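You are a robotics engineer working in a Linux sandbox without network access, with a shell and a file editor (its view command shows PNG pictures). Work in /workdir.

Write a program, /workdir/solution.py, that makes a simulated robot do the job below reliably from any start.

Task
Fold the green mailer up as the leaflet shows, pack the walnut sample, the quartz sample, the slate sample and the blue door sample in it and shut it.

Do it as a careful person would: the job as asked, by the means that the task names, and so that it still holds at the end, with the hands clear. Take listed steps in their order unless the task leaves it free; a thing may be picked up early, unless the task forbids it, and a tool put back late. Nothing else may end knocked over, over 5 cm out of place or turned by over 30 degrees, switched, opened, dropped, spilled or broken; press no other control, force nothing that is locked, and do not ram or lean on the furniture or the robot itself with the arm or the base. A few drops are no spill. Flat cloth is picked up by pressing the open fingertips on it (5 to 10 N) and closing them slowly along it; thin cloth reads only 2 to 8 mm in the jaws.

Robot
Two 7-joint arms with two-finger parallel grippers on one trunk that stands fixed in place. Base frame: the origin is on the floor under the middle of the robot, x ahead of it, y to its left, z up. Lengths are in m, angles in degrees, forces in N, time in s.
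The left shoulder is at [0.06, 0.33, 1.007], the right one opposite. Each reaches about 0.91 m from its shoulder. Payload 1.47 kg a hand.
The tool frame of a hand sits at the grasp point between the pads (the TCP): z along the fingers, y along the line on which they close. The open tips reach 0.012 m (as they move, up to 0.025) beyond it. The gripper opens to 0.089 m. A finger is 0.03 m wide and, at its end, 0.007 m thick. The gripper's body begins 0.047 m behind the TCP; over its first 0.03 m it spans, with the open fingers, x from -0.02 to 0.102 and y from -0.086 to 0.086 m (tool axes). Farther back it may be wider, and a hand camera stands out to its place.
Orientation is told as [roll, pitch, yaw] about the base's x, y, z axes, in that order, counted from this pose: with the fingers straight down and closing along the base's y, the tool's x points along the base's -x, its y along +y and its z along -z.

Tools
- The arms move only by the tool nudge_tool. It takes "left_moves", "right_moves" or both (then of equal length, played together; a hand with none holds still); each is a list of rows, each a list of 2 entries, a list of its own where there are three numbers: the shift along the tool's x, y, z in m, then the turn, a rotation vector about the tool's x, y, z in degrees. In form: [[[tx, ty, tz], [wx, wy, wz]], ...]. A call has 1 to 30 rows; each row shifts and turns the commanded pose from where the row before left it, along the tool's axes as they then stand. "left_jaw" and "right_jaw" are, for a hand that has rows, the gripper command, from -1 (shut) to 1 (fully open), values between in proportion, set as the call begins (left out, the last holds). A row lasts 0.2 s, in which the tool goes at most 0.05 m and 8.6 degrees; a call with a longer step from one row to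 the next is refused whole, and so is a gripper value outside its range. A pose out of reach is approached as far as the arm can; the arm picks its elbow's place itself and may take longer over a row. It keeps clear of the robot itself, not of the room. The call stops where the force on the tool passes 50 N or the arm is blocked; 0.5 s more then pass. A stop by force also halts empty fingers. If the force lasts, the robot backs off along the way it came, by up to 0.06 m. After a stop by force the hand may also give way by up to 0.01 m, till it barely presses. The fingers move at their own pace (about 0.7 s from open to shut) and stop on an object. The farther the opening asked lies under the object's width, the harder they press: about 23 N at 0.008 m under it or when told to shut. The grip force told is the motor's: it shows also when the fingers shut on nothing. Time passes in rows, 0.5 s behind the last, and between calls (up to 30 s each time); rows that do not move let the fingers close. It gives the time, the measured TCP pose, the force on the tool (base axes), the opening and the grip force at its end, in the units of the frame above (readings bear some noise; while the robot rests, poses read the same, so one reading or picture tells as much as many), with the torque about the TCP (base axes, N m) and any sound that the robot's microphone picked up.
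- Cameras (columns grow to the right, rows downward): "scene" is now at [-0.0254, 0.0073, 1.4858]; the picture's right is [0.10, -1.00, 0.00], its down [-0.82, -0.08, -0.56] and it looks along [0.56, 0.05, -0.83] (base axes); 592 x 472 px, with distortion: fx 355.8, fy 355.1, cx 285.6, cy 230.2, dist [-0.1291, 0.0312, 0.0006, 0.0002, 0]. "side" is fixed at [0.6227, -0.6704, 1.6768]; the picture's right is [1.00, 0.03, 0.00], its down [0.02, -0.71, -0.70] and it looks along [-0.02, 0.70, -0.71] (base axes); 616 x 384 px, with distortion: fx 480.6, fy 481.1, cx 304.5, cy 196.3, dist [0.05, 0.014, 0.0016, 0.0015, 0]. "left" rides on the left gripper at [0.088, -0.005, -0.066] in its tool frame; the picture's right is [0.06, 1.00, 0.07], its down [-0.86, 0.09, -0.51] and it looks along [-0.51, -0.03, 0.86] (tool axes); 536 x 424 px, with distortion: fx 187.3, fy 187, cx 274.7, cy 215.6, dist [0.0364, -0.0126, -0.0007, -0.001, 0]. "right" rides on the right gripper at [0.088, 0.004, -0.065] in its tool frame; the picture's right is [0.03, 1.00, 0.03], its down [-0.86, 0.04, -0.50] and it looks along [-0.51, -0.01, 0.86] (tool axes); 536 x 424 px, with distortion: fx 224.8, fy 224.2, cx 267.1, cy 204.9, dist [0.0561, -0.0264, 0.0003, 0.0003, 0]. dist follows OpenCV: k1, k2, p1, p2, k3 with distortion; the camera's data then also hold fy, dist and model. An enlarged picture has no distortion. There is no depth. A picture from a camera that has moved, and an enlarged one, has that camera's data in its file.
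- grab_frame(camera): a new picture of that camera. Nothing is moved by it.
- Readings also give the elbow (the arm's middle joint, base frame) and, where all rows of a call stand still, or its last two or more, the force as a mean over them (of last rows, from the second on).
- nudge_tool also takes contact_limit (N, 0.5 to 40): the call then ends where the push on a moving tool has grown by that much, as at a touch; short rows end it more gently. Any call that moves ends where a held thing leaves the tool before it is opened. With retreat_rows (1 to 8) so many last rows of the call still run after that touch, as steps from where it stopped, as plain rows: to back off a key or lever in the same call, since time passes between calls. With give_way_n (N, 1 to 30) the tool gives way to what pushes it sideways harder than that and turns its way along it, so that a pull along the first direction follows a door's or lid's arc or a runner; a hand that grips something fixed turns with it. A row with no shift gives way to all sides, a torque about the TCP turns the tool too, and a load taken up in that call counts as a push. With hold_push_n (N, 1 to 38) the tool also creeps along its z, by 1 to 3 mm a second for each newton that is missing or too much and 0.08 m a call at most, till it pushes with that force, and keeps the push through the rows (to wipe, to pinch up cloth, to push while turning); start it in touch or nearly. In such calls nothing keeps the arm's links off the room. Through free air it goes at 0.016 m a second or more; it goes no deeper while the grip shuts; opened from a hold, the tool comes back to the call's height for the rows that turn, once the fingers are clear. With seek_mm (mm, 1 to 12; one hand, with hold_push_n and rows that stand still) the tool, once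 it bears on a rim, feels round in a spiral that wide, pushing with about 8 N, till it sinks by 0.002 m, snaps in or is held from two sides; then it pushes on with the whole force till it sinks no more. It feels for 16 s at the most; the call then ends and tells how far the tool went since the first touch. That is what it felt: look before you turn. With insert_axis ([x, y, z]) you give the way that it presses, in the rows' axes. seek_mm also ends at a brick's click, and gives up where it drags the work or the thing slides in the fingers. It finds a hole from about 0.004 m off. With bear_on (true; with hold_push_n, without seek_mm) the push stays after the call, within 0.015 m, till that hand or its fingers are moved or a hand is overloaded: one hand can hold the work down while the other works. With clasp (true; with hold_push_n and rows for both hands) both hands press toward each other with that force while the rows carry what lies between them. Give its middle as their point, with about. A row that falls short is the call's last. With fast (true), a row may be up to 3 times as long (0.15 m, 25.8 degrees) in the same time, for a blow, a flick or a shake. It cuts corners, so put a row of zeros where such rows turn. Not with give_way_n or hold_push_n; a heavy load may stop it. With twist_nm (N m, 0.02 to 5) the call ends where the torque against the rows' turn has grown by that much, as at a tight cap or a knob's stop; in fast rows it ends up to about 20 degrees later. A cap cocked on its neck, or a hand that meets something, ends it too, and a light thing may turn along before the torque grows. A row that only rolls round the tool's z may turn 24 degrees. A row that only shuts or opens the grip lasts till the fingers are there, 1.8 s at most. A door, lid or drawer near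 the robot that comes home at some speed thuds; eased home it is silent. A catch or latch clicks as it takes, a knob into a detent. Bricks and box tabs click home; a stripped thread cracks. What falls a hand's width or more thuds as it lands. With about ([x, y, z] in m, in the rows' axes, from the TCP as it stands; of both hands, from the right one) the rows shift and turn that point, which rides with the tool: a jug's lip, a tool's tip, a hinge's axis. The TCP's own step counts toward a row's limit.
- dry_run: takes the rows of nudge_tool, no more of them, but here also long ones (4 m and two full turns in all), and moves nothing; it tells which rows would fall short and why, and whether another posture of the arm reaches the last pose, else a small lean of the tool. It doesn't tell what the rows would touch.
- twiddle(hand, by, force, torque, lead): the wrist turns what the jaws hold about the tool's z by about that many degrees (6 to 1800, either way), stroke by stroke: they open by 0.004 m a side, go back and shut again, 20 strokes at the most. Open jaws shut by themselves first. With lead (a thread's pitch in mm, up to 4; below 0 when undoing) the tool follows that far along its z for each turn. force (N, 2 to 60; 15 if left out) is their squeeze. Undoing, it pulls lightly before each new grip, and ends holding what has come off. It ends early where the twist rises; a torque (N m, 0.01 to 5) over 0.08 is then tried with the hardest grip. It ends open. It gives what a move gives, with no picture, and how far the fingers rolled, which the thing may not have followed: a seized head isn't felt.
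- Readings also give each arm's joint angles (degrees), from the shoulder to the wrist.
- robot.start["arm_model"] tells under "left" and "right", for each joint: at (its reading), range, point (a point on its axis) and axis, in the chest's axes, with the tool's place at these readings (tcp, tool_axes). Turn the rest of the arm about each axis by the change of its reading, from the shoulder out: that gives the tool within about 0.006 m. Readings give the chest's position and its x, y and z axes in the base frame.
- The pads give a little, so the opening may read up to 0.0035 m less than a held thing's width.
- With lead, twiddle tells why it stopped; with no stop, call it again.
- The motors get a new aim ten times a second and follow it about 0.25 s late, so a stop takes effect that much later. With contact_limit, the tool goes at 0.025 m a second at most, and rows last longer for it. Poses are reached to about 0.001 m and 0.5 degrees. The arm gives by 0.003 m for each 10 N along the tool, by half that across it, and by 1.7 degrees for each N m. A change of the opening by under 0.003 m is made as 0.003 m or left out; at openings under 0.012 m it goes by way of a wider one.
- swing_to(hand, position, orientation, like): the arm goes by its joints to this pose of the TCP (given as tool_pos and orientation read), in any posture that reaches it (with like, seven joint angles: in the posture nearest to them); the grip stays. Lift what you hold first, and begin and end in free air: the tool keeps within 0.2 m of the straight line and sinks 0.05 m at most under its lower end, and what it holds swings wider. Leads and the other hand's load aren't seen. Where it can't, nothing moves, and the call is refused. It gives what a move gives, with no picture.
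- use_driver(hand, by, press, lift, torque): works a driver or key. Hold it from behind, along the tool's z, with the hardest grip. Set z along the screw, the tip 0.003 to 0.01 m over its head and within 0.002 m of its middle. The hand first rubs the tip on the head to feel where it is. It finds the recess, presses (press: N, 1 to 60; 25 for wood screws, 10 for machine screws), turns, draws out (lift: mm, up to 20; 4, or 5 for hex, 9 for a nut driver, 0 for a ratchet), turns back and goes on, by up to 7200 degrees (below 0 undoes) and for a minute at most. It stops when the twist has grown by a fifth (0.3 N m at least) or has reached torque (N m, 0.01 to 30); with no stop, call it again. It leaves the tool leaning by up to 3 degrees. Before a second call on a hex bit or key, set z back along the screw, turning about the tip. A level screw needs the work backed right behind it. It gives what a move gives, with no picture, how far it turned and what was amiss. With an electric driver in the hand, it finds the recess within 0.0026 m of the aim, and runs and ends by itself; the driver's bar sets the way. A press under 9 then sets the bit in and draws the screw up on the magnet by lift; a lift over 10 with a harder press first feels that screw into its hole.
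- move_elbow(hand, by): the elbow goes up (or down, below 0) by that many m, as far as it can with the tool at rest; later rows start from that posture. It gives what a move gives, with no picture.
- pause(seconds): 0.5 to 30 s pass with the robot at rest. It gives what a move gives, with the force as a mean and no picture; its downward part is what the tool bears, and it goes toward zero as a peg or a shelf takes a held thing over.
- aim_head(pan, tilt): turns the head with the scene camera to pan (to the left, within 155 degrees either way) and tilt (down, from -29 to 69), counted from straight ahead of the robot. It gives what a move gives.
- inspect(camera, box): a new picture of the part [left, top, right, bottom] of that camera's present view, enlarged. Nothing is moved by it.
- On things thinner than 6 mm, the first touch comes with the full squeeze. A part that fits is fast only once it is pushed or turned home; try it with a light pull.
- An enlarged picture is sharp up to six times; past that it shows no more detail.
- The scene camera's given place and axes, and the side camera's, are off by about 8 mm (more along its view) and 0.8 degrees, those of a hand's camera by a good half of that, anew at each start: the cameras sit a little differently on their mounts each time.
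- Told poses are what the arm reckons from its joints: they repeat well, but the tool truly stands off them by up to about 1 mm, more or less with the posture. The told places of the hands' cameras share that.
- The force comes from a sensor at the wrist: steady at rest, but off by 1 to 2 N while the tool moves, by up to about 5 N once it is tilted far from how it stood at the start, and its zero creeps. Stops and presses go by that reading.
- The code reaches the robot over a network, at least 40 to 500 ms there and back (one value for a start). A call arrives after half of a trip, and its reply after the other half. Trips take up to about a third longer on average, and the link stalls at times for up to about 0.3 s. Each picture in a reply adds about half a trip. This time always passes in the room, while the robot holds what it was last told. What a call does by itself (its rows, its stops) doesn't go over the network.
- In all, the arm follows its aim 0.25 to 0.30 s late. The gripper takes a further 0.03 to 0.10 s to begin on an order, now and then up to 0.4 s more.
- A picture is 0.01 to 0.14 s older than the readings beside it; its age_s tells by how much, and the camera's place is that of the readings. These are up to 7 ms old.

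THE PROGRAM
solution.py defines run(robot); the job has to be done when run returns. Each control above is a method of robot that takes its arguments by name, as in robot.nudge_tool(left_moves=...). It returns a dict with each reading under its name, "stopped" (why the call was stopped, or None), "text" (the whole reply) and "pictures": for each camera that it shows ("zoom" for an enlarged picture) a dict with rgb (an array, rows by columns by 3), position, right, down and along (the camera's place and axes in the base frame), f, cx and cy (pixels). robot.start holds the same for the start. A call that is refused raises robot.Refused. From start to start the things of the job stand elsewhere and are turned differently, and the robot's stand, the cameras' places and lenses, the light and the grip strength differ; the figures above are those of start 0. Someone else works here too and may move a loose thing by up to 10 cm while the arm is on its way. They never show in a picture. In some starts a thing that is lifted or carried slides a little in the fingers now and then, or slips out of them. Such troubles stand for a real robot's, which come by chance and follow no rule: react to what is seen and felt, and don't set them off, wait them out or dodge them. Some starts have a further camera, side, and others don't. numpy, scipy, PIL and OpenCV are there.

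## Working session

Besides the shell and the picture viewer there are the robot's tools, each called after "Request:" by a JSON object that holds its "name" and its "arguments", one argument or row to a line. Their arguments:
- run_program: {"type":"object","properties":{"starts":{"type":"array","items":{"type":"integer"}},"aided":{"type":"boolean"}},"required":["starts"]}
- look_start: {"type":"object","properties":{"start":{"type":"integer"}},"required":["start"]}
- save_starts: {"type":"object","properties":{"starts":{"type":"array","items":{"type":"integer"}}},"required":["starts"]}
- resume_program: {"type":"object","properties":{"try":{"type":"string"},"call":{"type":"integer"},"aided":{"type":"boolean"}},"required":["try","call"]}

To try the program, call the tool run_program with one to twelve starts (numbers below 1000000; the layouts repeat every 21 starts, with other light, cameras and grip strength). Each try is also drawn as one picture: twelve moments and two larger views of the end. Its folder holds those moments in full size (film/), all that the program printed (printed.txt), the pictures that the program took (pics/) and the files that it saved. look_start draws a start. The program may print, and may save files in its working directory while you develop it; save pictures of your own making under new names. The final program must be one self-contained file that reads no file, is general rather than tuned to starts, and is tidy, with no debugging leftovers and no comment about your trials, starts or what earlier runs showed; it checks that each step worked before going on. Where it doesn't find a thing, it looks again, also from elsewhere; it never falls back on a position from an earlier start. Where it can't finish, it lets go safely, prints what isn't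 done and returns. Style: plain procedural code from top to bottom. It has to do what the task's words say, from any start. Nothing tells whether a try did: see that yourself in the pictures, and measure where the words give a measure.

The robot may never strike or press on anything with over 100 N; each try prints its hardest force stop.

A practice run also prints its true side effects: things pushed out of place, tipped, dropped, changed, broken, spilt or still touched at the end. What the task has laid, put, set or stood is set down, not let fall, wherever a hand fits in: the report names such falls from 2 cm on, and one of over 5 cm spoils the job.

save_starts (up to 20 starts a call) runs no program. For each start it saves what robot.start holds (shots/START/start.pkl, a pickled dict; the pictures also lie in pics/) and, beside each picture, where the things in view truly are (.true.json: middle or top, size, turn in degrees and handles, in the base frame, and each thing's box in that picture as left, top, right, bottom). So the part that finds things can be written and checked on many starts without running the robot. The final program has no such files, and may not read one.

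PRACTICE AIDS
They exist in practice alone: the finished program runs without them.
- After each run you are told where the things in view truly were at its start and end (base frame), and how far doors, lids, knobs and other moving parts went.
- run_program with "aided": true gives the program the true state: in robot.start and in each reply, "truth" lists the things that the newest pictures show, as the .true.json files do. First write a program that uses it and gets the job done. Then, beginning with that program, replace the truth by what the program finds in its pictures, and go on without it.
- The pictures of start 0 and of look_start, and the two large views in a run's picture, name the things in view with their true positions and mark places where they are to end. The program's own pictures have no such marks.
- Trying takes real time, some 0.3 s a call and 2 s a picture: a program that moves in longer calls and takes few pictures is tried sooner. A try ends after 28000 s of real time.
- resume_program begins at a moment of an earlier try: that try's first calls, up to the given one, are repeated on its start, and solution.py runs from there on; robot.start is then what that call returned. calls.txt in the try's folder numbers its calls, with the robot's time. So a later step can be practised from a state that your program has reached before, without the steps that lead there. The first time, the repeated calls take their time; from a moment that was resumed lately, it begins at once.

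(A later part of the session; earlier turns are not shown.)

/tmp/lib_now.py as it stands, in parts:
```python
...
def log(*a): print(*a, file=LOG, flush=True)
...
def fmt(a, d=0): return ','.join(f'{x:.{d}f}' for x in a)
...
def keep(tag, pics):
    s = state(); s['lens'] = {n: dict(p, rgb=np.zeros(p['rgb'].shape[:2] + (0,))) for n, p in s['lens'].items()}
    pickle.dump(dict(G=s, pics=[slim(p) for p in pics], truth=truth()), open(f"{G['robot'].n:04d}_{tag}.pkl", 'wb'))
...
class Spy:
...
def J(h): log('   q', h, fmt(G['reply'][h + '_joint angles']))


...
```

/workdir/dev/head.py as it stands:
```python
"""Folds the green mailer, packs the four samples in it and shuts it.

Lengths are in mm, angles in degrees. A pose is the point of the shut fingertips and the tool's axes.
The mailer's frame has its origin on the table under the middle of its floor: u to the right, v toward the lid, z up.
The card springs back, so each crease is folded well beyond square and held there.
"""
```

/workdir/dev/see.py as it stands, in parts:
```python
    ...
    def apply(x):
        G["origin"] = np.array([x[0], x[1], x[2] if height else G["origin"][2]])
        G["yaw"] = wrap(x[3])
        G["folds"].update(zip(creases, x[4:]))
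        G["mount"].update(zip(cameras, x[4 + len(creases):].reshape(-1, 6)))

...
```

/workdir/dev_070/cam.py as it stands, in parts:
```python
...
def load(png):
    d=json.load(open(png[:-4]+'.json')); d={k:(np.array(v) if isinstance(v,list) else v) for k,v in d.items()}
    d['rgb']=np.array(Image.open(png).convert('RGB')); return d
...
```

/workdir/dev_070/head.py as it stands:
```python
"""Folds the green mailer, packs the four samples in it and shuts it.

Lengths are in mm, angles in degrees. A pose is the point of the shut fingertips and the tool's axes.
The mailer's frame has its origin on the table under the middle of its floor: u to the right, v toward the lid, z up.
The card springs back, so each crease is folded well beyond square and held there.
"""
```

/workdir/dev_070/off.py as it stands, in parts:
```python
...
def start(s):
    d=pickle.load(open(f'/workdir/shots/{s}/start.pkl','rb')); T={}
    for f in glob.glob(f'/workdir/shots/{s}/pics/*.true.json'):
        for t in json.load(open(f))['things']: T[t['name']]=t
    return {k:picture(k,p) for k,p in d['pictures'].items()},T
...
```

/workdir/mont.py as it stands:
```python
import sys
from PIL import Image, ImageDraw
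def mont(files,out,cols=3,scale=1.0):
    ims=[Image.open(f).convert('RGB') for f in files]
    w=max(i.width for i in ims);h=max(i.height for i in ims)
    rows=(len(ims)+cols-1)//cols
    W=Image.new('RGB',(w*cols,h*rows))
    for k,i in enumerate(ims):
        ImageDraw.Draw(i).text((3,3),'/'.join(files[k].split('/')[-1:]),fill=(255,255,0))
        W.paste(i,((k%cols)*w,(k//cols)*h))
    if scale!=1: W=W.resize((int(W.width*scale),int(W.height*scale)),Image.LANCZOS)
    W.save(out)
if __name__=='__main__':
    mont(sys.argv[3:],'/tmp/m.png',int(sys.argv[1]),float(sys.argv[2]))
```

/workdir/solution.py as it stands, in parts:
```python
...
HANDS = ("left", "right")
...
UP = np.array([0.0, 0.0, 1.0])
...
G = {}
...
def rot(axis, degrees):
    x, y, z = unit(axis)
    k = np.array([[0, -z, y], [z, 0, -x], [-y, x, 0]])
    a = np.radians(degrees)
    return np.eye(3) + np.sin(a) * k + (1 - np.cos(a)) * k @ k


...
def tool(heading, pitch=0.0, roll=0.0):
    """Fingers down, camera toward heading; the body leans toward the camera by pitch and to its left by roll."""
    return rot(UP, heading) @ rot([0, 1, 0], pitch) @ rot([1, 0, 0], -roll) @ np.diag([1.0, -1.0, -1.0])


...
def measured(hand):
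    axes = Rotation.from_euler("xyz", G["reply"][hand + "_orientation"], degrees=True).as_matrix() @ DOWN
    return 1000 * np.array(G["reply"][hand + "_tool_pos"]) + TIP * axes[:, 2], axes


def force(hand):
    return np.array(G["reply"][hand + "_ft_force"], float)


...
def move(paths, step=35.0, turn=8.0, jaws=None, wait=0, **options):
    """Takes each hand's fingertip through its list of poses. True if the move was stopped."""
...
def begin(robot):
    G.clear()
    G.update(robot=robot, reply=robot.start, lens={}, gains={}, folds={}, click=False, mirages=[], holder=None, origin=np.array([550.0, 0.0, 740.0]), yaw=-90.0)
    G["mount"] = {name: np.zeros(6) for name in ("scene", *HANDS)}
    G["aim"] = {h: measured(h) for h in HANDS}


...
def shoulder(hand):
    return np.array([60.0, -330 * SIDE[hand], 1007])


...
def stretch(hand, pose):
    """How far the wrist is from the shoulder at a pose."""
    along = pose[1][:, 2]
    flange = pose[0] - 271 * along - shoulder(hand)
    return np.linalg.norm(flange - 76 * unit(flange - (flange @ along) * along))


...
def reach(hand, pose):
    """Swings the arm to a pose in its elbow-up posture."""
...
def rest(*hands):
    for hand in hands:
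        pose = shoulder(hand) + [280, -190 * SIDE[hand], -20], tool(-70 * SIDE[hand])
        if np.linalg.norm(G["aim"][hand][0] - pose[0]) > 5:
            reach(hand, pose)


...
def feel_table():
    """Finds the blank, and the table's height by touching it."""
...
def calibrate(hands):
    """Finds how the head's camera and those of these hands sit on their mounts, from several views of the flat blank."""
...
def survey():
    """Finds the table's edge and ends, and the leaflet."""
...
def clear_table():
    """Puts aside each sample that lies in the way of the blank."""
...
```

```bash
cd /workdir && ls runs | tail -12 && cat dev/dbg.py dev/drv.py dev/z3.py && ls runs/084*527* && cat runs/084*527*/printed.txt && tail -40 runs/084*527*/calls.txt | cut -c1-200
```

```text
083_start519
083_start520
084_start521
084_start522
084_start523
084_start524
084_start525
084_start526
084_start527
084_start528
084_start529
084_start530

# ---- debugging helpers
import pickle, traceback
np.set_printoptions(precision=1, suppress=True, linewidth=200)
LOG = open('log.txt', 'w')
SHORT = {'left ': 'L', 'right ': 'R', 'inner wall': 'in', 'wall top': 'top', 'outer wall': 'out', 'back ear': 'be', 'front ear': 'fe', 'lid wing': 'wg', 'back wall': 'B', 'front wall': 'F', 'tuck flap': 'T', 'wing':'wg','tuck':'T','back':'B','front':'F'}
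def log(*a): print(*a, file=LOG, flush=True)
def short(k):
    for a, b in SHORT.items(): k = k.replace(a, b)
    return k
def truth():
    t = G['robot'].truth
    if isinstance(t, dict): t = t['things']
    return {x['name'].replace('green mailer ', ''): x for x in (t or [])}
PIV = {'left inner wall': (-163.1, 0), 'left wall top': (-156.1, 0), 'left outer wall': (-98.3, 0), 'right inner wall': (163.1, 0), 'right wall top': (156.1, 0), 'right outer wall': (98.3, 0), 'back wall': (0, 51.4), 'front wall': (0, -51.4), 'lid': (0, 109.5)}
def truepose():
    T = truth(); m = T.get('green mailer')
    if not m: return None
    A = [(0, 0)]; B = [m['centre'][:2]]
    flat = all(abs(v['now']) < 3 for v in T.values() if 'now' in v)
    for k, p in PIV.items():
        if k in T and (flat or 'outer' in k or k in ('back wall', 'front wall')): A.append(p); B.append(T[k]['pivot'][:2])
    A = np.array(A, float); B = 1000 * np.array(B); a = A - A.mean(0); b = B - B.mean(0)
    y = np.degrees(np.arctan2((a[:, 0] * b[:, 1] - a[:, 1] * b[:, 0]).sum(), (a * b).sum())) if len(A) > 2 else m['yaw']
    y = m['yaw'] + np.clip(wrap(y - m['yaw']), -0.5, 0.5)
    c = B.mean(0) - rot(UP, y)[:2, :2] @ A.mean(0)
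    return np.array([c[0], c[1], 1000 * m['centre'][2] - 1.5]), y, m['tilt']
def angles():
    o = [f"{short(k)}={v['now']:.0f}" for k, v in sorted(truth().items()) if 'now' in v and abs(v['now']) > 1.9 and not ('packed' in G and short(k)[-2:] in ('fe','be','in','ut','op','B','F') and 84 < v['now'] < 96)]
    t = truepose()
    if t: o.append(f"|{fmt(local(t[0]),1)},{wrap(t[1]-G['yaw']):.1f}" + (f" tilt {t[2]:g}" if t[2] else ''))
    return ' '.join(o)
def fmt(a, d=0): return ','.join(f'{x:.{d}f}' for x in a)
def truesamples(): return {n: t for n, t in truth().items() if n.endswith('sample') and 'goal' not in n and 'centre' in t}
def state(): return {k: v for k, v in G.items() if k not in ('robot', 'reply', 'lens')} | {'lens': {n: slim(p) for n, p in G['lens'].items()}}
def slim(p): return {k: (v.astype(np.uint8) if k == 'rgb' else v) for k, v in p.items() if k not in ('green', 'tones')}
def keep(tag, pics):
    s = state(); s['lens'] = {n: dict(p, rgb=np.zeros(p['rgb'].shape[:2] + (0,))) for n, p in s['lens'].items()}
    pickle.dump(dict(G=s, pics=[slim(p) for p in pics], truth=truth()), open(f"{G['robot'].n:04d}_{tag}.pkl", 'wb'))
def note(tag, *a):
    o = [f"#{G['robot'].n}", tag]
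    if tag == 'locate':
        keep(tag, [a[0]]); o += [f'{a[1]:.2f}', fmt(G['origin']), f"{G['yaw']:.1f}"] + [f"{short(c)}:{G['folds'][c]:.0f}" for c in a[2]] + [angles()]
    elif tag == 'sample':
        keep(tag, [a[0]]); o += [a[0]['name'], f'{a[1]:.2f}', fmt(a[2][:2]), a[3]]; S = truesamples()
        if S:
            n = min(S, key=lambda n: np.linalg.norm(1000 * np.array(S[n]['centre'][:2]) - a[2][:2])); o += [n[0], fmt(1000 * np.array(S[n]['centre'][:2]) - a[2][:2]), f"{wrap(S[n]['yaw']-a[3],180):.0f}"]
    elif tag == 'table':
        keep(tag, [a[0]]); o += [f"edge {G['edge']:.0f} {G['square']:.1f} ends {fmt(G['ends'])} leaf {a[1]:.2f} {fmt(table_place(G['leaflet'][0])[:2])} {G['leaflet'][1]:.0f}"]
    elif tag == 'calibrate':
        keep(tag, a[0]); o += [f"{a[1]:.2f}", angles()] + [fmt(m, 1) for m in G['mount'].values()]
    elif a and all(isinstance(h, str) and h in HANDS for h in a):
        for h in a:
            p, R = measured(h); Rm = rot(UP, -G['yaw'])
            o += [h[0], fmt(local(p), 1), 'e', fmt(Rm @ (p - G['aim'][h][0]), 1), 'F', fmt(Rm @ force(h), 1)]
            w = G['reply'][h + '_width'] * 1000
            if w > 1: o += [f'w{w:.1f}']
        o.append(angles())
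    else: o += [fmt(x) if isinstance(x, np.ndarray) else ' '.join(f'{y:.0f}' if isinstance(y, float) else str(y) for y in x) if isinstance(x, tuple) else f'{x:.1f}' if isinstance(x, float) else x for x in a] + ([] if a else [angles()])
    log(*o)
class Spy:
    def __init__(s, robot, n=0): s.r = robot; s.start = robot.start; s.Refused = robot.Refused; s.n = n; s.truth = robot.start.get('truth')
    def __getattr__(s, k):
        f = getattr(s.r, k)
        def g(**kw):
            s.n += 1
            try: r = f(**kw)
            except s.Refused as e: log(f'   [{s.n} {k}] REFUSED', str(e)[:200]); raise
            s.truth = r.get('truth') or s.truth
            warn = [l[:170] for l in r['text'].split('\n') if not l.startswith(('time_s', 'left_', 'right_', 'chest', 'head', 'left joints', 'right joints')) and 'times;' not in l and 'as was asked' not in l and not l.startswith('stops so far') and l.strip()]
            if warn and k not in ('inspect', 'grab_frame'): log(f'   [{s.n} {k}]', *warn)
            return r
        return g
def restore(robot, file, n):
    begin(Spy(robot, n)); s = pickle.load(open(file, 'rb'))['G']; G.update(s); G['aim'] = {h: measured(h) for h in HANDS}
def J(h): log('   q', h, fmt(G['reply'][h + '_joint angles']))


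_run = run
RESUME = None
def run(robot):
    try:
        if RESUME:
            R = RESUME[min(RESUME, key=lambda t: abs(t - robot.start["time_s"]))]
            restore(robot, *R[:2]); log(R[0], robot.start["time_s"])
            first = [s[0] for s in STEPS].index(R[2])
            for step in STEPS[first:first + R[3]]: work(*step)
            back_off()
        else:
            _run(Spy(robot))
        log("DONE", G["reply"]["time_s"])
    except Exception:
        log(traceback.format_exc())

def run(robot):
    restore(robot, '/workdir/runs/079_start303/0071_locate.pkl', 71)
    bring_to_edge()
calls.txt
film
film.png
pics
printed.txt
solution.py
Stopped: a sample is out of reach. Not done: pack the samples, fold the tuck, fold the left wing, fold the right wing, shut the lid.
264 613.7 s inspect
265 615.0 s inspect
266 616.2 s inspect
267 619.4 s swing_to
268 621.1 s nudge_tool
269 621.3 s inspect
270 624.4 s nudge_tool
271 626.1 s nudge_tool
272 627.4 s nudge_tool
273 634.3 s nudge_tool
274 635.6 s nudge_tool
275 635.8 s inspect
276 640.0 s nudge_tool
277 644.2 s nudge_tool
278 645.3 s nudge_tool
279 646.6 s nudge_tool
280 649.1 s nudge_tool
281 653.4 s swing_to
282 653.6 s inspect
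283 656.6 s swing_to
284 658.1 s nudge_tool
285 658.2 s inspect
286 666.6 s swing_to
287 666.8 s grab_frame
288 670.6 s inspect
289 671.9 s inspect
290 675.8 s swing_to
291 676.9 s nudge_tool
292 677.0 s inspect
293 680.2 s nudge_tool
294 681.9 s nudge_tool
295 683.2 s nudge_tool
296 684.5 s nudge_tool
297 686.6 s nudge_tool
298 689.4 s swing_to
299 689.6 s grab_frame
300 693.3 s inspect
301 694.5 s inspect
302 697.1 s nudge_tool
303 698.6 s nudge_tool
```

```bash
cd /workdir && ls runs/084*527*/pics | tail -24; ls runs/084*528*/pics | tail -24; tail -25 runs/084*528*/calls.txt
```

```text
307_zoom.json
307_zoom.png
310_zoom.json
310_zoom.png
316_zoom.json
316_zoom.png
324_zoom.json
324_zoom.png
327_zoom.json
327_zoom.png
329_scene.json
329_scene.png
330_zoom.json
330_zoom.png
331_zoom.json
331_zoom.png
334_zoom.json
334_zoom.png
341_scene.json
341_scene.png
342_zoom.json
342_zoom.png
343_zoom.json
343_zoom.png
305_zoom.json
305_zoom.png
307_scene.json
307_scene.png
308_zoom.json
308_zoom.png
309_zoom.json
309_zoom.png
310_zoom.json
310_zoom.png
313_zoom.json
313_zoom.png
318_zoom.json
318_zoom.png
326_zoom.json
326_zoom.png
329_zoom.json
329_zoom.png
331_scene.json
331_scene.png
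332_zoom.json
332_zoom.png
333_zoom.json
333_zoom.png
270 627.5 s inspect
271 631.3 s swing_to
272 633.0 s nudge_tool
273 633.2 s inspect
274 636.3 s nudge_tool
275 638.0 s nudge_tool
276 639.4 s nudge_tool
277 643.9 s nudge_tool
278 644.1 s inspect
279 648.8 s nudge_tool
280 653.1 s nudge_tool
281 654.5 s nudge_tool
282 655.9 s nudge_tool
283 658.4 s nudge_tool
284 662.5 s swing_to
285 662.7 s inspect
286 665.6 s swing_to
287 666.9 s nudge_tool
288 667.1 s inspect
289 675.8 s swing_to
290 676.0 s grab_frame
291 679.9 s inspect
292 681.1 s inspect
293 683.9 s nudge_tool
294 685.4 s nudge_tool
```

View /workdir/runs/084_start527/film.png

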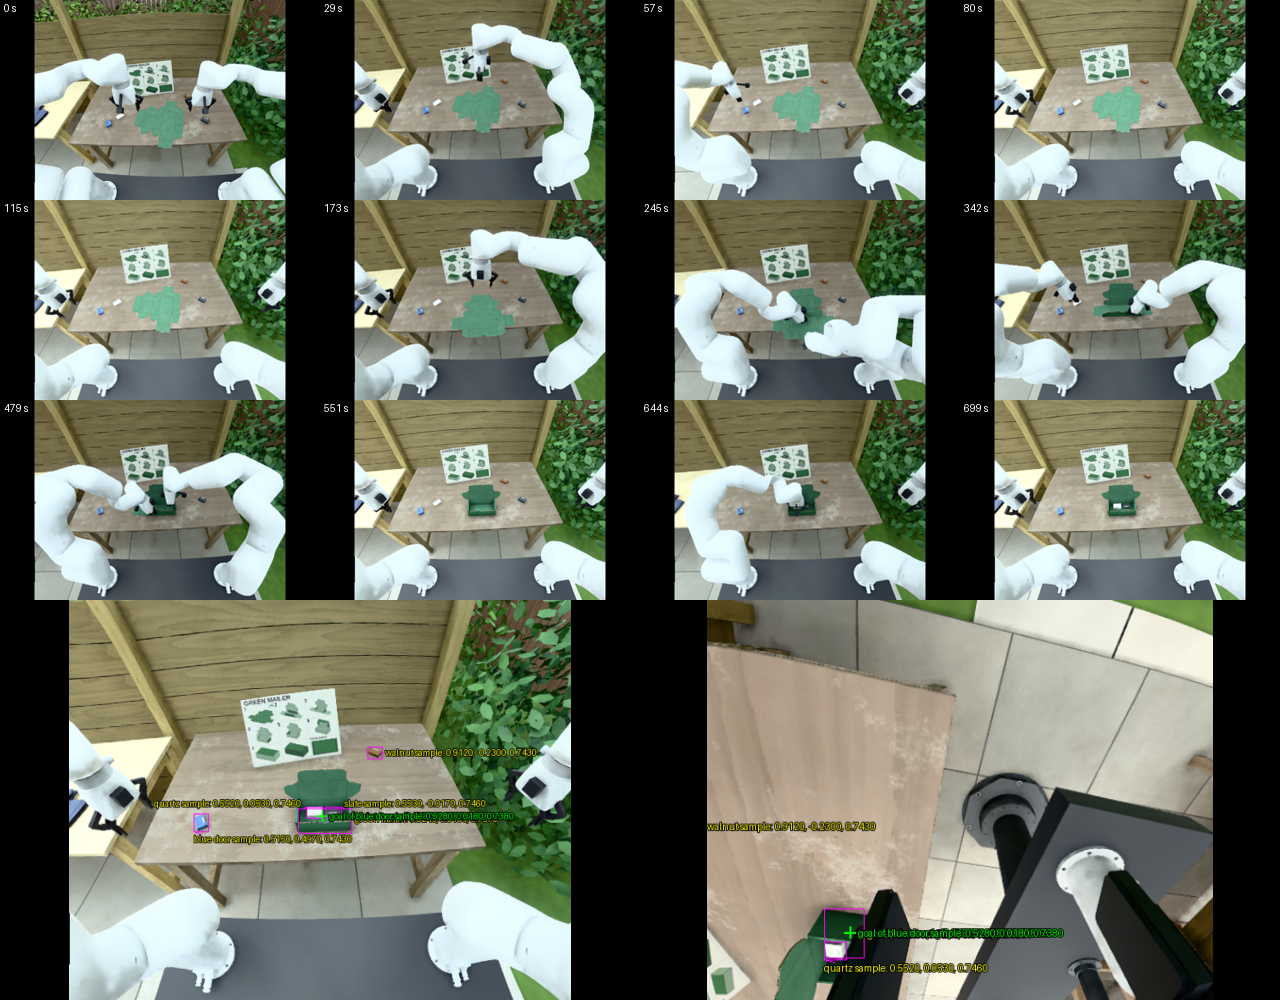

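```bash
cd /workdir && d=runs/084_start527/pics; e=runs/084_start528/pics; python3 mont.py 3 0.8 $d/329_scene.png $d/334_zoom.png $d/341_scene.png $(ls $e/*scene.png | sed -n '2p') $e/307_scene.png $e/331_scene.png; ls $e/*scene.png
```

```text
runs/084_start528/pics/000_scene.png
runs/084_start528/pics/005_scene.png
runs/084_start528/pics/006_scene.png
runs/084_start528/pics/024_scene.png
runs/084_start528/pics/026_scene.png
runs/084_start528/pics/027_scene.png
runs/084_start528/pics/050_scene.png
runs/084_start528/pics/068_scene.png
runs/084_start528/pics/103_scene.png
runs/084_start528/pics/282_scene.png
runs/084_start528/pics/307_scene.png
runs/084_start528/pics/331_scene.png
```

View /tmp/m.png

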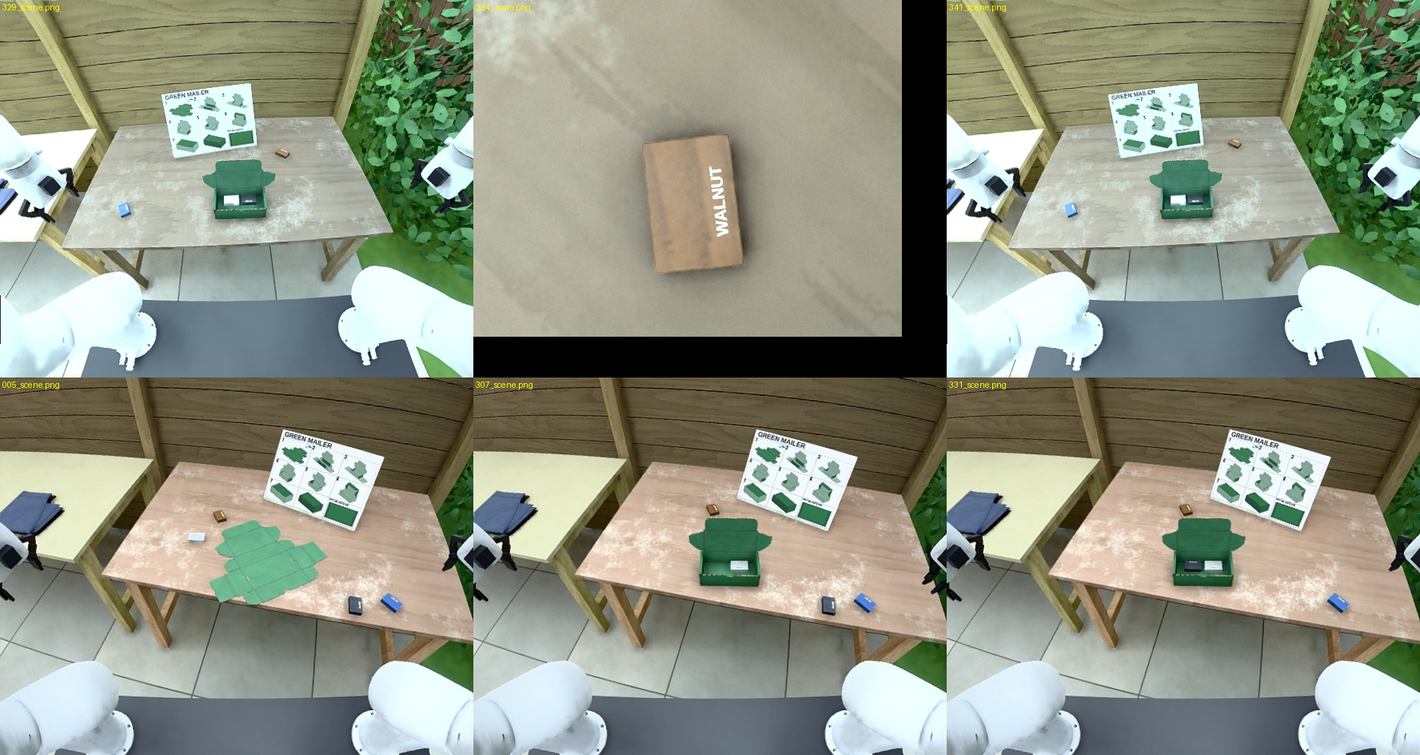

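```bash
cd /workdir && e=runs/084_start528/pics; python3 mont.py 3 0.8 $e/027_scene.png $e/050_scene.png $e/068_scene.png $e/103_scene.png $e/282_scene.png; sed -n 20,100p runs/084_start528/calls.txt | awk '{printf "%s:%s:%s ", $1,$2,$4}'; ls $e | grep png | head -110 | tr '\n' ' '
```

```text
20:41.9:inspect 21:44.1:grab_frame 22:46.8:grab_frame 23:50.6:inspect 24:51.9:inspect 25:53.2:inspect 26:54.6:inspect 27:59.1:swing_to 28:60.9:nudge_tool 29:61.1:grab_frame 30:61.5:inspect 31:68.8:nudge_tool 32:70.5:nudge_tool 33:71.8:nudge_tool 34:74.7:nudge_tool 35:76.6:nudge_tool 36:77.7:nudge_tool 37:79.0:nudge_tool 38:80.4:nudge_tool 39:83.0:swing_to 40:83.2:grab_frame 41:86.5:inspect 42:87.8:inspect 43:89.0:inspect 44:90.2:inspect 45:93.8:swing_to 46:95.1:nudge_tool 47:95.3:inspect 48:102.3:nudge_tool 49:104.1:nudge_tool 50:105.4:nudge_tool 51:106.7:nudge_tool 52:109.0:nudge_tool 53:111.4:swing_to 54:111.6:grab_frame 55:115.0:inspect 56:116.3:inspect 57:117.6:inspect 58:118.9:inspect 59:120.2:inspect 60:123.5:swing_to 61:125.5:swing_to 62:128.0:nudge_tool 63:129.5:nudge_tool 64:139.3:nudge_tool 65:140.8:nudge_tool 66:143.0:swing_to 67:146.0:swing_to 68:146.2:inspect 69:151.6:nudge_tool 70:151.8:inspect 71:155.4:nudge_tool 72:155.6:inspect 73:159.3:nudge_tool 74:159.5:inspect 75:162.4:swing_to 76:167.5:nudge_tool 77:167.7:inspect 78:171.3:nudge_tool 79:171.6:inspect 80:175.9:nudge_tool 81:176.2:inspect 82:179.0:swing_to 83:179.2:grab_frame 84:180.3:inspect 85:188.8:swing_to 86:194.4:nudge_tool 87:196.5:nudge_tool 88:197.8:nudge_tool 89:200.9:nudge_tool 90:202.2:nudge_tool 91:203.8:nudge_tool 92:204.9:nudge_tool 93:206.0:nudge_tool 94:207.1:nudge_tool 95:208.0:nudge_tool 96:214.8:nudge_tool 97:216.1:nudge_tool 98:220.2:nudge_tool 99:221.9:nudge_tool 100:227.6:nudge_tool 000_left.png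 000_right.png 000_scene.png 000_side.png 005_scene.png 006_scene.png 007_zoom.png 016_right.png 017_zoom.png 019_zoom.png 022_zoom.png 024_scene.png 025_zoom.png 026_scene.png 027_scene.png 028_zoom.png 029_zoom.png 031_zoom.png 032_zoom.png 036_left.png 037_zoom.png 050_scene.png 051_zoom.png 052_zoom.png 053_zoom.png 055_zoom.png 059_zoom.png 068_scene.png 069_zoom.png 070_zoom.png 071_zoom.png 073_zoom.png 074_zoom.png 085_zoom.png 088_zoom.png 090_zoom.png 092_zoom.png 096_zoom.png 099_zoom.png 101_zoom.png 103_scene.png 104_zoom.png 126_zoom.png 144_zoom.png 154_zoom.png 174_zoom.png 183_zoom.png 197_left.png 203_zoom.png 217_right.png 223_zoom.png 243_right.png 247_right.png 253_zoom.png 269_left.png 273_left.png 279_zoom.png 282_scene.png 283_zoom.png 284_zoom.png 285_zoom.png 286_zoom.png 289_zoom.png 294_zoom.png 302_zoom.png 305_zoom.png 307_scene.png 308_zoom.png 309_zoom.png 310_zoom.png 313_zoom.png 318_zoom.png 326_zoom.png 329_zoom.png 331_scene.png 332_zoom.png 333_zoom.png 
```

View /tmp/m.png

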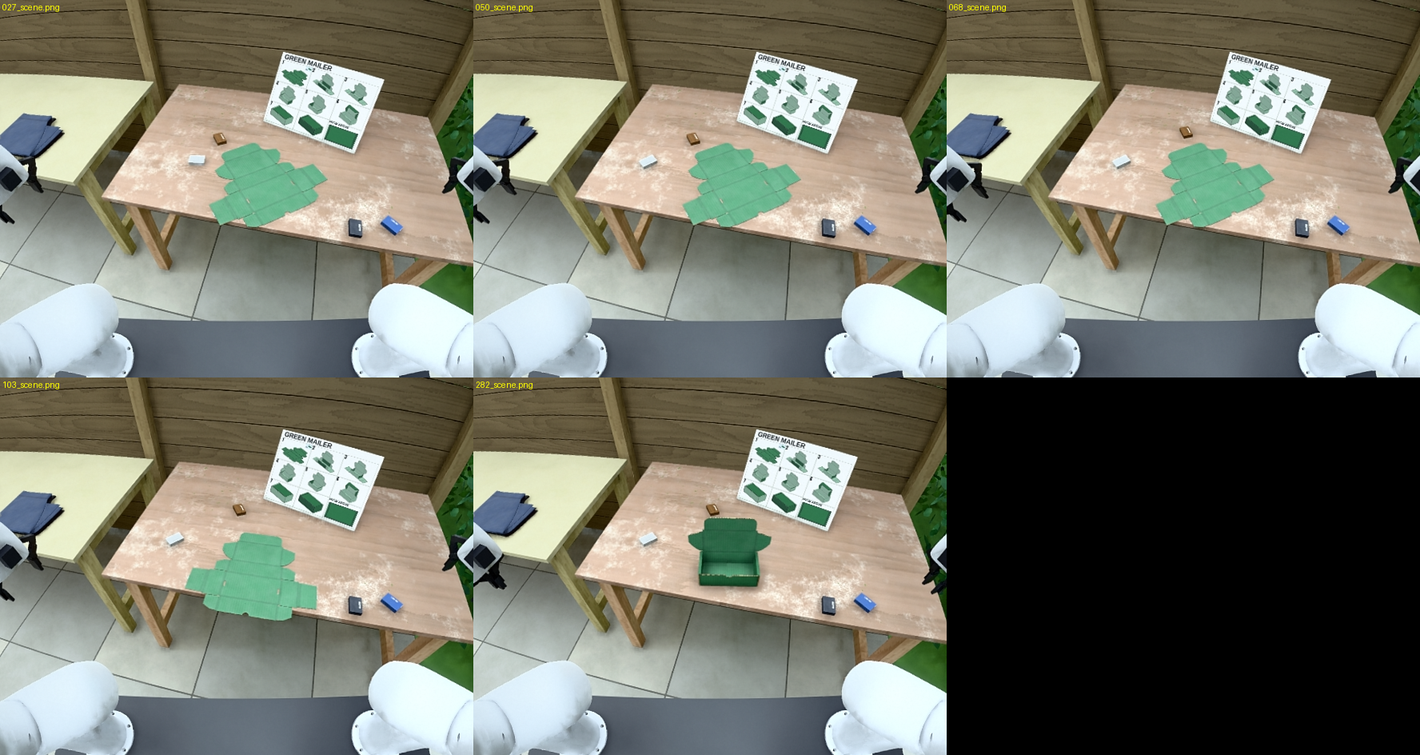

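```bash
cd /workdir && python3 - <<'E'
import pickle,glob,numpy as np
f=sorted(glob.glob('shots/*/start.pkl'))
print(len(f))
s=pickle.load(open(f[0],'rb'))
m=s['arm_model']['left']
for k,v in (m.items() if isinstance(m,dict) else enumerate(m)): print(k,v)
E
grep -n "^SAMPLE\|^ON_EDGE\|^ARM\|^CARRY\|^CLEAR\|^SURE\|^CARD\|^MIDDLE" dev/model.py dev/see.py dev/fold.py; grep -n -A6 "def lowest" dev/*.py | head -20
python3 - <<'E'
import json,glob,numpy as np
seen={}
for d in sorted(glob.glob('/workdir/shots/*')):
    try: n=int(d.split('/')[-1])
    except: continue
    for f in glob.glob(d+'/**/*true.json',recursive=True):
        t=json.load(open(f)); t=t['things'] if isinstance(t,dict) else t
        for x in t:
            if x['name'].endswith('sample') and 'goal' not in x['name'] and 'centre' in x:
                seen[(n%21,x['name'][0])]=x['centre']
for k in sorted(seen):
    c=1000*np.array(seen[k]); d=min(np.linalg.norm(c-[60,y,1007]) for y in (330,-330))
    if d>780: print(k,c,round(d))
print(len(seen))
E
```

```text
40
at [-72.05, -11.18, 52.11, 111.98, 9.11, 75.17, 157.18]
range [[-175.0, 175.0], [-116.0, 118.0], [-175.0, 175.0], [-3.0, 181.0], [-175.0, 175.0], [-95.0, 178.0], [-175.0, 175.0]]
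point [[0.06, 0.33, 0.0], [0.06, 0.33, 0.0], [0.0425, 0.2759, 0.2874], [0.0916, 0.2933, 0.2937], [0.4196, 0.418, 0.2797], [0.4196, 0.418, 0.2797], [0.4896, 0.4475, 0.1827]]
axis [[0.0, 0.0, -1.0], [-0.9513, 0.3082, 0.0], [0.0598, 0.1845, -0.981], [-0.3456, 0.9258, 0.1531], [-0.8908, -0.375, 0.2567], [-0.388, 0.9217, 0.0], [0.0007, 0.0003, 1.0]]
slides [False, False, False, False, False, False, False]
tcp [0.4895, 0.4474, 0.0329]
tool_axes [[-1.0, -0.0001, 0.0007], [-0.0001, 1.0, -0.0003], [-0.0007, -0.0003, -1.0]]
dev/model.py:7:CARD = 3.0
dev/model.py:65:SAMPLE = (60, 40, 16)
dev/model.py:68:MIDDLE = (0, 35)
dev/model.py:69:ON_EDGE = (60, 16, 40)
dev/model.py:70:CLEAR, SURE = 0.35, 0.5
dev/model.py:71:CARRY = 24
dev/model.py:72:ARM = 636
dev/model.py:59:def lowest(axes):
dev/model.py-60-    """How far the shut fingers reach below their tip's middle."""
dev/model.py-61-    return -(FINGERS @ axes[2]).min()
dev/model.py-62-
dev/model.py-63-
dev/model.py-64-GREEN = np.array([0.62, 1, 0.76])
dev/model.py-65-SAMPLE = (60, 40, 16)
(0, 's') [794. -55. 744.] 827
(1, 'b') [ 773. -107.  752.] 789
(2, 'w') [ 838. -192.  753.] 830
(3, 'w') [882.  95. 752.] 892
(8, 'q') [779.  12. 738.] 831
(13, 'b') [827.  33. 757.] 860
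(13, 'w') [755. -49. 757.] 790
(15, 'b') [811. -29. 742.] 851
(16, 'b') [789. 205. 746.] 784
(18, 'w') [ 803. -185.  750.] 799
84
```

```bash
cd /workdir; sed -n 50,74p dev/model.py; grep -h "out of reach" runs/*/log.txt | cut -c1-330 | tail -8; python3 - <<'E'
import pickle,glob,numpy as np
from scipy.spatial.transform import Rotation as R
s=pickle.load(open(sorted(glob.glob('/workdir/shots/*/start.pkl'))[0],'rb'))
m=s['arm_model']['left']; P=1000*np.array(m['point']); A=np.array(m['axis'])
for q in (150,160,165,170,175,178,181,190,203):
    w=P[3]+R.from_rotvec(np.radians(q-m['at'][3])*A[3]).apply(P[4]-P[3]); print(q,np.linalg.norm(w-P[0]).round(1))
E
```

```text
def against(name, folds, u, v, axes, gap=0.0, inner=False):
    """The pose at which the shut fingers, their tip level with (u, v) of the blank, touch a panel's outer or inner face."""
    turn, shift = panel_pose(name, folds)
    points = FINGERS @ (turn.T @ axes).T + [u, v, 0]
    depths = points[within(PANELS[name][3], points), 2]
    depth = CARD + gap - depths.min() if inner else -gap - depths.max()
    return at(*(turn @ [u, v, depth] + shift), axes)


def lowest(axes):
    """How far the shut fingers reach below their tip's middle."""
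    return -(FINGERS @ axes[2]).min()


GREEN = np.array([0.62, 1, 0.76])
SAMPLE = (60, 40, 16)
TABLE_WIDTH = 1300
LEAFLET_WIDTH, LEAFLET_LEAN = 412, 30
MIDDLE = (0, 35)
ON_EDGE = (60, 16, 40)
CLEAR, SURE = 0.35, 0.5
CARRY = 24
ARM = 636
# Concave corners of the blank, for the left and the right fingertip, between which it can neither slip nor turn.
CAGES = [((-s * 150, -72), (s * u, v))[::order] for u, v in ((150, 72), (94, 221)) for s in (1, -1) for order in (1, -1)]
   [421 nudge_tool] left hand out of reach, approached as far as the arm can: row 6 (row 6: the arm is stretched; short by 0.006 m and 0.0 degrees)
HINDERED a pose is out of reach
   [423 nudge_tool] left hand out of reach, approached as far as the arm can: row 1 (row 1: the arm is stretched; short by 0.007 m and 0.0 degrees)
   [424 nudge_tool] left hand out of reach, approached as far as the arm can: row 2 (row 2: the arm is stretched; short by 0.01 m and 0.0 degrees)
   [428 nudge_tool] left hand out of reach, approached as far as the arm can: row 6 (row 6: the arm is stretched; short by 0.005 m and 0.0 degrees)
HINDERED a pose is out of reach
   [430 nudge_tool] left hand out of reach, approached as far as the arm can: row 1 (row 1: the arm is stretched; short by 0.007 m and 0.0 degrees)
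   [431 nudge_tool] left hand out of reach, approached as far as the arm can: row 3 (row 3: the arm is stretched; short by 0.019 m and 0.0 degrees)
150 292.9
160 242.4
165 216.7
170 190.8
175 164.8
178 149.3
181 134.0
190 90.2
203 53.5
```

```bash
cd /workdir && python3 - <<'E'
import pickle,glob,numpy as np
from scipy.spatial.transform import Rotation as R
s=pickle.load(open(sorted(glob.glob('/workdir/shots/*/start.pkl'))[0],'rb'))
m=s['arm_model']['left']; P=1000*np.array(m['point']); A=np.array(m['axis'])
for q in (-3,0,10,23,30,35,40,46,50):
    w=P[3]+R.from_rotvec(np.radians(q-m['at'][3])*A[3]).apply(P[4]-P[3]); print(q,np.linalg.norm(w-P[0]).round(1))
E
grep -n "FINGERS" dev/model.py; cat mk.sh
```

```text
-3 632.5
0 636.0
10 644.8
23 648.8
30 647.6
35 645.3
40 641.7
46 635.8
50 630.9
46:FINGERS = np.array([(x, s * np.interp(d, [0, 2, 7, 8, 40, 49, 56], [4.8, 6.4, 6.8, 13, 13, 21.5, 33]), -d)
53:    points = FINGERS @ (turn.T @ axes).T + [u, v, 0]
61:    return -(FINGERS @ axes[2]).min()
#!/bin/bash
cd /workdir; f="dev/core.py dev/dbg.py"; for x in "$@"; do f="$f dev/$x.py"; done; cat $f > solution.py; python3 -m py_compile solution.py
```

```bash
cd /workdir && cp -r dev dev_083 && cat > dev/z4.py <<'E'

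def run(robot):
    begin(Spy(robot))
    rest(*HANDS)
    feel_table()
    calibrate(["left" if G["origin"][1] > 0 else "right"])
    survey()
    clear_table()
    log("==", "probe", G["robot"].n, G["reply"]["time_s"]); keep("state", [])
    hand = "left"
    for pitch in (-45, -58):
        axes = tool(10, pitch)
        d = rot(UP, 10)[:, 0]
        p0 = shoulder(hand) * [1, 1, 0] + 740 * d + (G["origin"][2] + 120) * UP
        reach(hand, (p0, axes)); J(hand)
        for r in range(880, 935, 5):
            p = p0 + (r - 740) * d
            st = move({hand: (p, axes)}, jaws={hand: 0}, wait=2)
            log(pitch, r, round(stretch(hand, (p, axes)), 1), st, fmt(measured(hand)[0] - p, 1), fmt(force(hand), 1), G["reply"]["time_s"]); J(hand)
            if st: break
        move({hand: (p0, axes)}); J(hand)
E
./mk.sh model see prep fold main z4; cat dev/head.py solution.py > /tmp/s.py; head -3 solution.py
```

```text
import cv2
import numpy as np
from scipy import ndimage
```

Request:
{"name": "run_program", "arguments": {
  "starts": [528],
  "aided": true
}}

```text
start 528: the program ran to its end; ended at 150 s after 76 calls; force stops 0; side effects: none; picture: runs/085_start528/film.png
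truly, at the start (base frame, m): green mailer middle [0.6, -0.101, 0.738], turned -63.0 degrees; walnut sample middle [0.882, 0.095, 0.745], turned 22.0 degrees; green mailer inside top [0.604, -0.1, 0.74], turned -63.0 degrees; quartz sample middle [0.753, 0.177, 0.745], turned -92.0 degrees; slate sample middle [0.443, -0.364, 0.745], turned -12.0 degrees; blue door sample middle [0.452, -0.493, 0.745], turned 38.0 degrees; green mailer right front ear middle [0.583, -0.242, 0.738], turned to -0.0 degrees (shut 90.0, open 0.0); green mailer right inner wall middle [0.687, -0.272, 0.738], turned to -0.0 degrees (shut 90.0, open 0.0); green mailer right wall top middle [0.673, -0.244, 0.738], turned to -0.0 degrees (shut 90.0, open 0.0); green mailer right outer wall middle [0.658, -0.215, 0.738], turned to -0.0 degrees (shut 90.0, open 0.0); green mailer front wall middle [0.529, -0.138, 0.738], turned to 0.0 degrees (shut 90.0, open 0.0); green mailer right back ear middle [0.724, -0.17, 0.738], turned to 0.0 degrees (shut 90.0, open 0.0); green mailer left front ear middle [0.477, -0.033, 0.738], turned to -0.0 degrees (shut 90.0, open 0.0); green mailer back wall middle [0.672, -0.065, 0.738], turned to -0.0 degrees (shut 90.0, open 0.0)
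truly, at the end (base frame, m): green mailer middle [0.601, -0.101, 0.738], turned -63.0 degrees; walnut sample middle [0.736, 0.265, 0.745], turned 2.0 degrees; green mailer inside top [0.605, -0.099, 0.74], turned -63.0 degrees; quartz sample middle [0.839, 0.217, 0.745], turned -95.0 degrees; slate sample middle [0.443, -0.364, 0.745], turned -12.0 degrees; blue door sample middle [0.452, -0.493, 0.745], turned 38.0 degrees; green mailer left lid wing middle [0.695, 0.068, 0.738], turned to 0.0 degrees (shut 90.0, open 0.0)
truly, parts that move: green mailer right front ear turns from 90 (shut) to 0 (open) degrees: -0 at the start, -0 to -0 on the way, 0 at the end; green mailer right inner wall turns from 90 (shut) to 0 (open) degrees: -0 at the start, -0 to -0 on the way, -0 at the end; green mailer right wall top turns from 90 (shut) to 0 (open) degrees: -0 at the start, -0 to -0 on the way, -0 at the end; green mailer right outer wall turns from 90 (shut) to 0 (open) degrees: -0 at the start, -0 to -0 on the way, 0 at the end; green mailer front wall turns from 90 (shut) to 0 (open) degrees: 0 at the start, 0 to 0 on the way, 0 at the end; green mailer right back ear turns from 90 (shut) to 0 (open) degrees: 0 at the start, 0 to 0 on the way, 0 at the end; green mailer left front ear turns from 90 (shut) to 0 (open) degrees: -0 at the start, -0 to -0 on the way, 0 at the end; green mailer back wall turns from 90 (shut) to 0 (open) degrees: -0 at the start, -0 to -0 on the way, 0 at the end
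```

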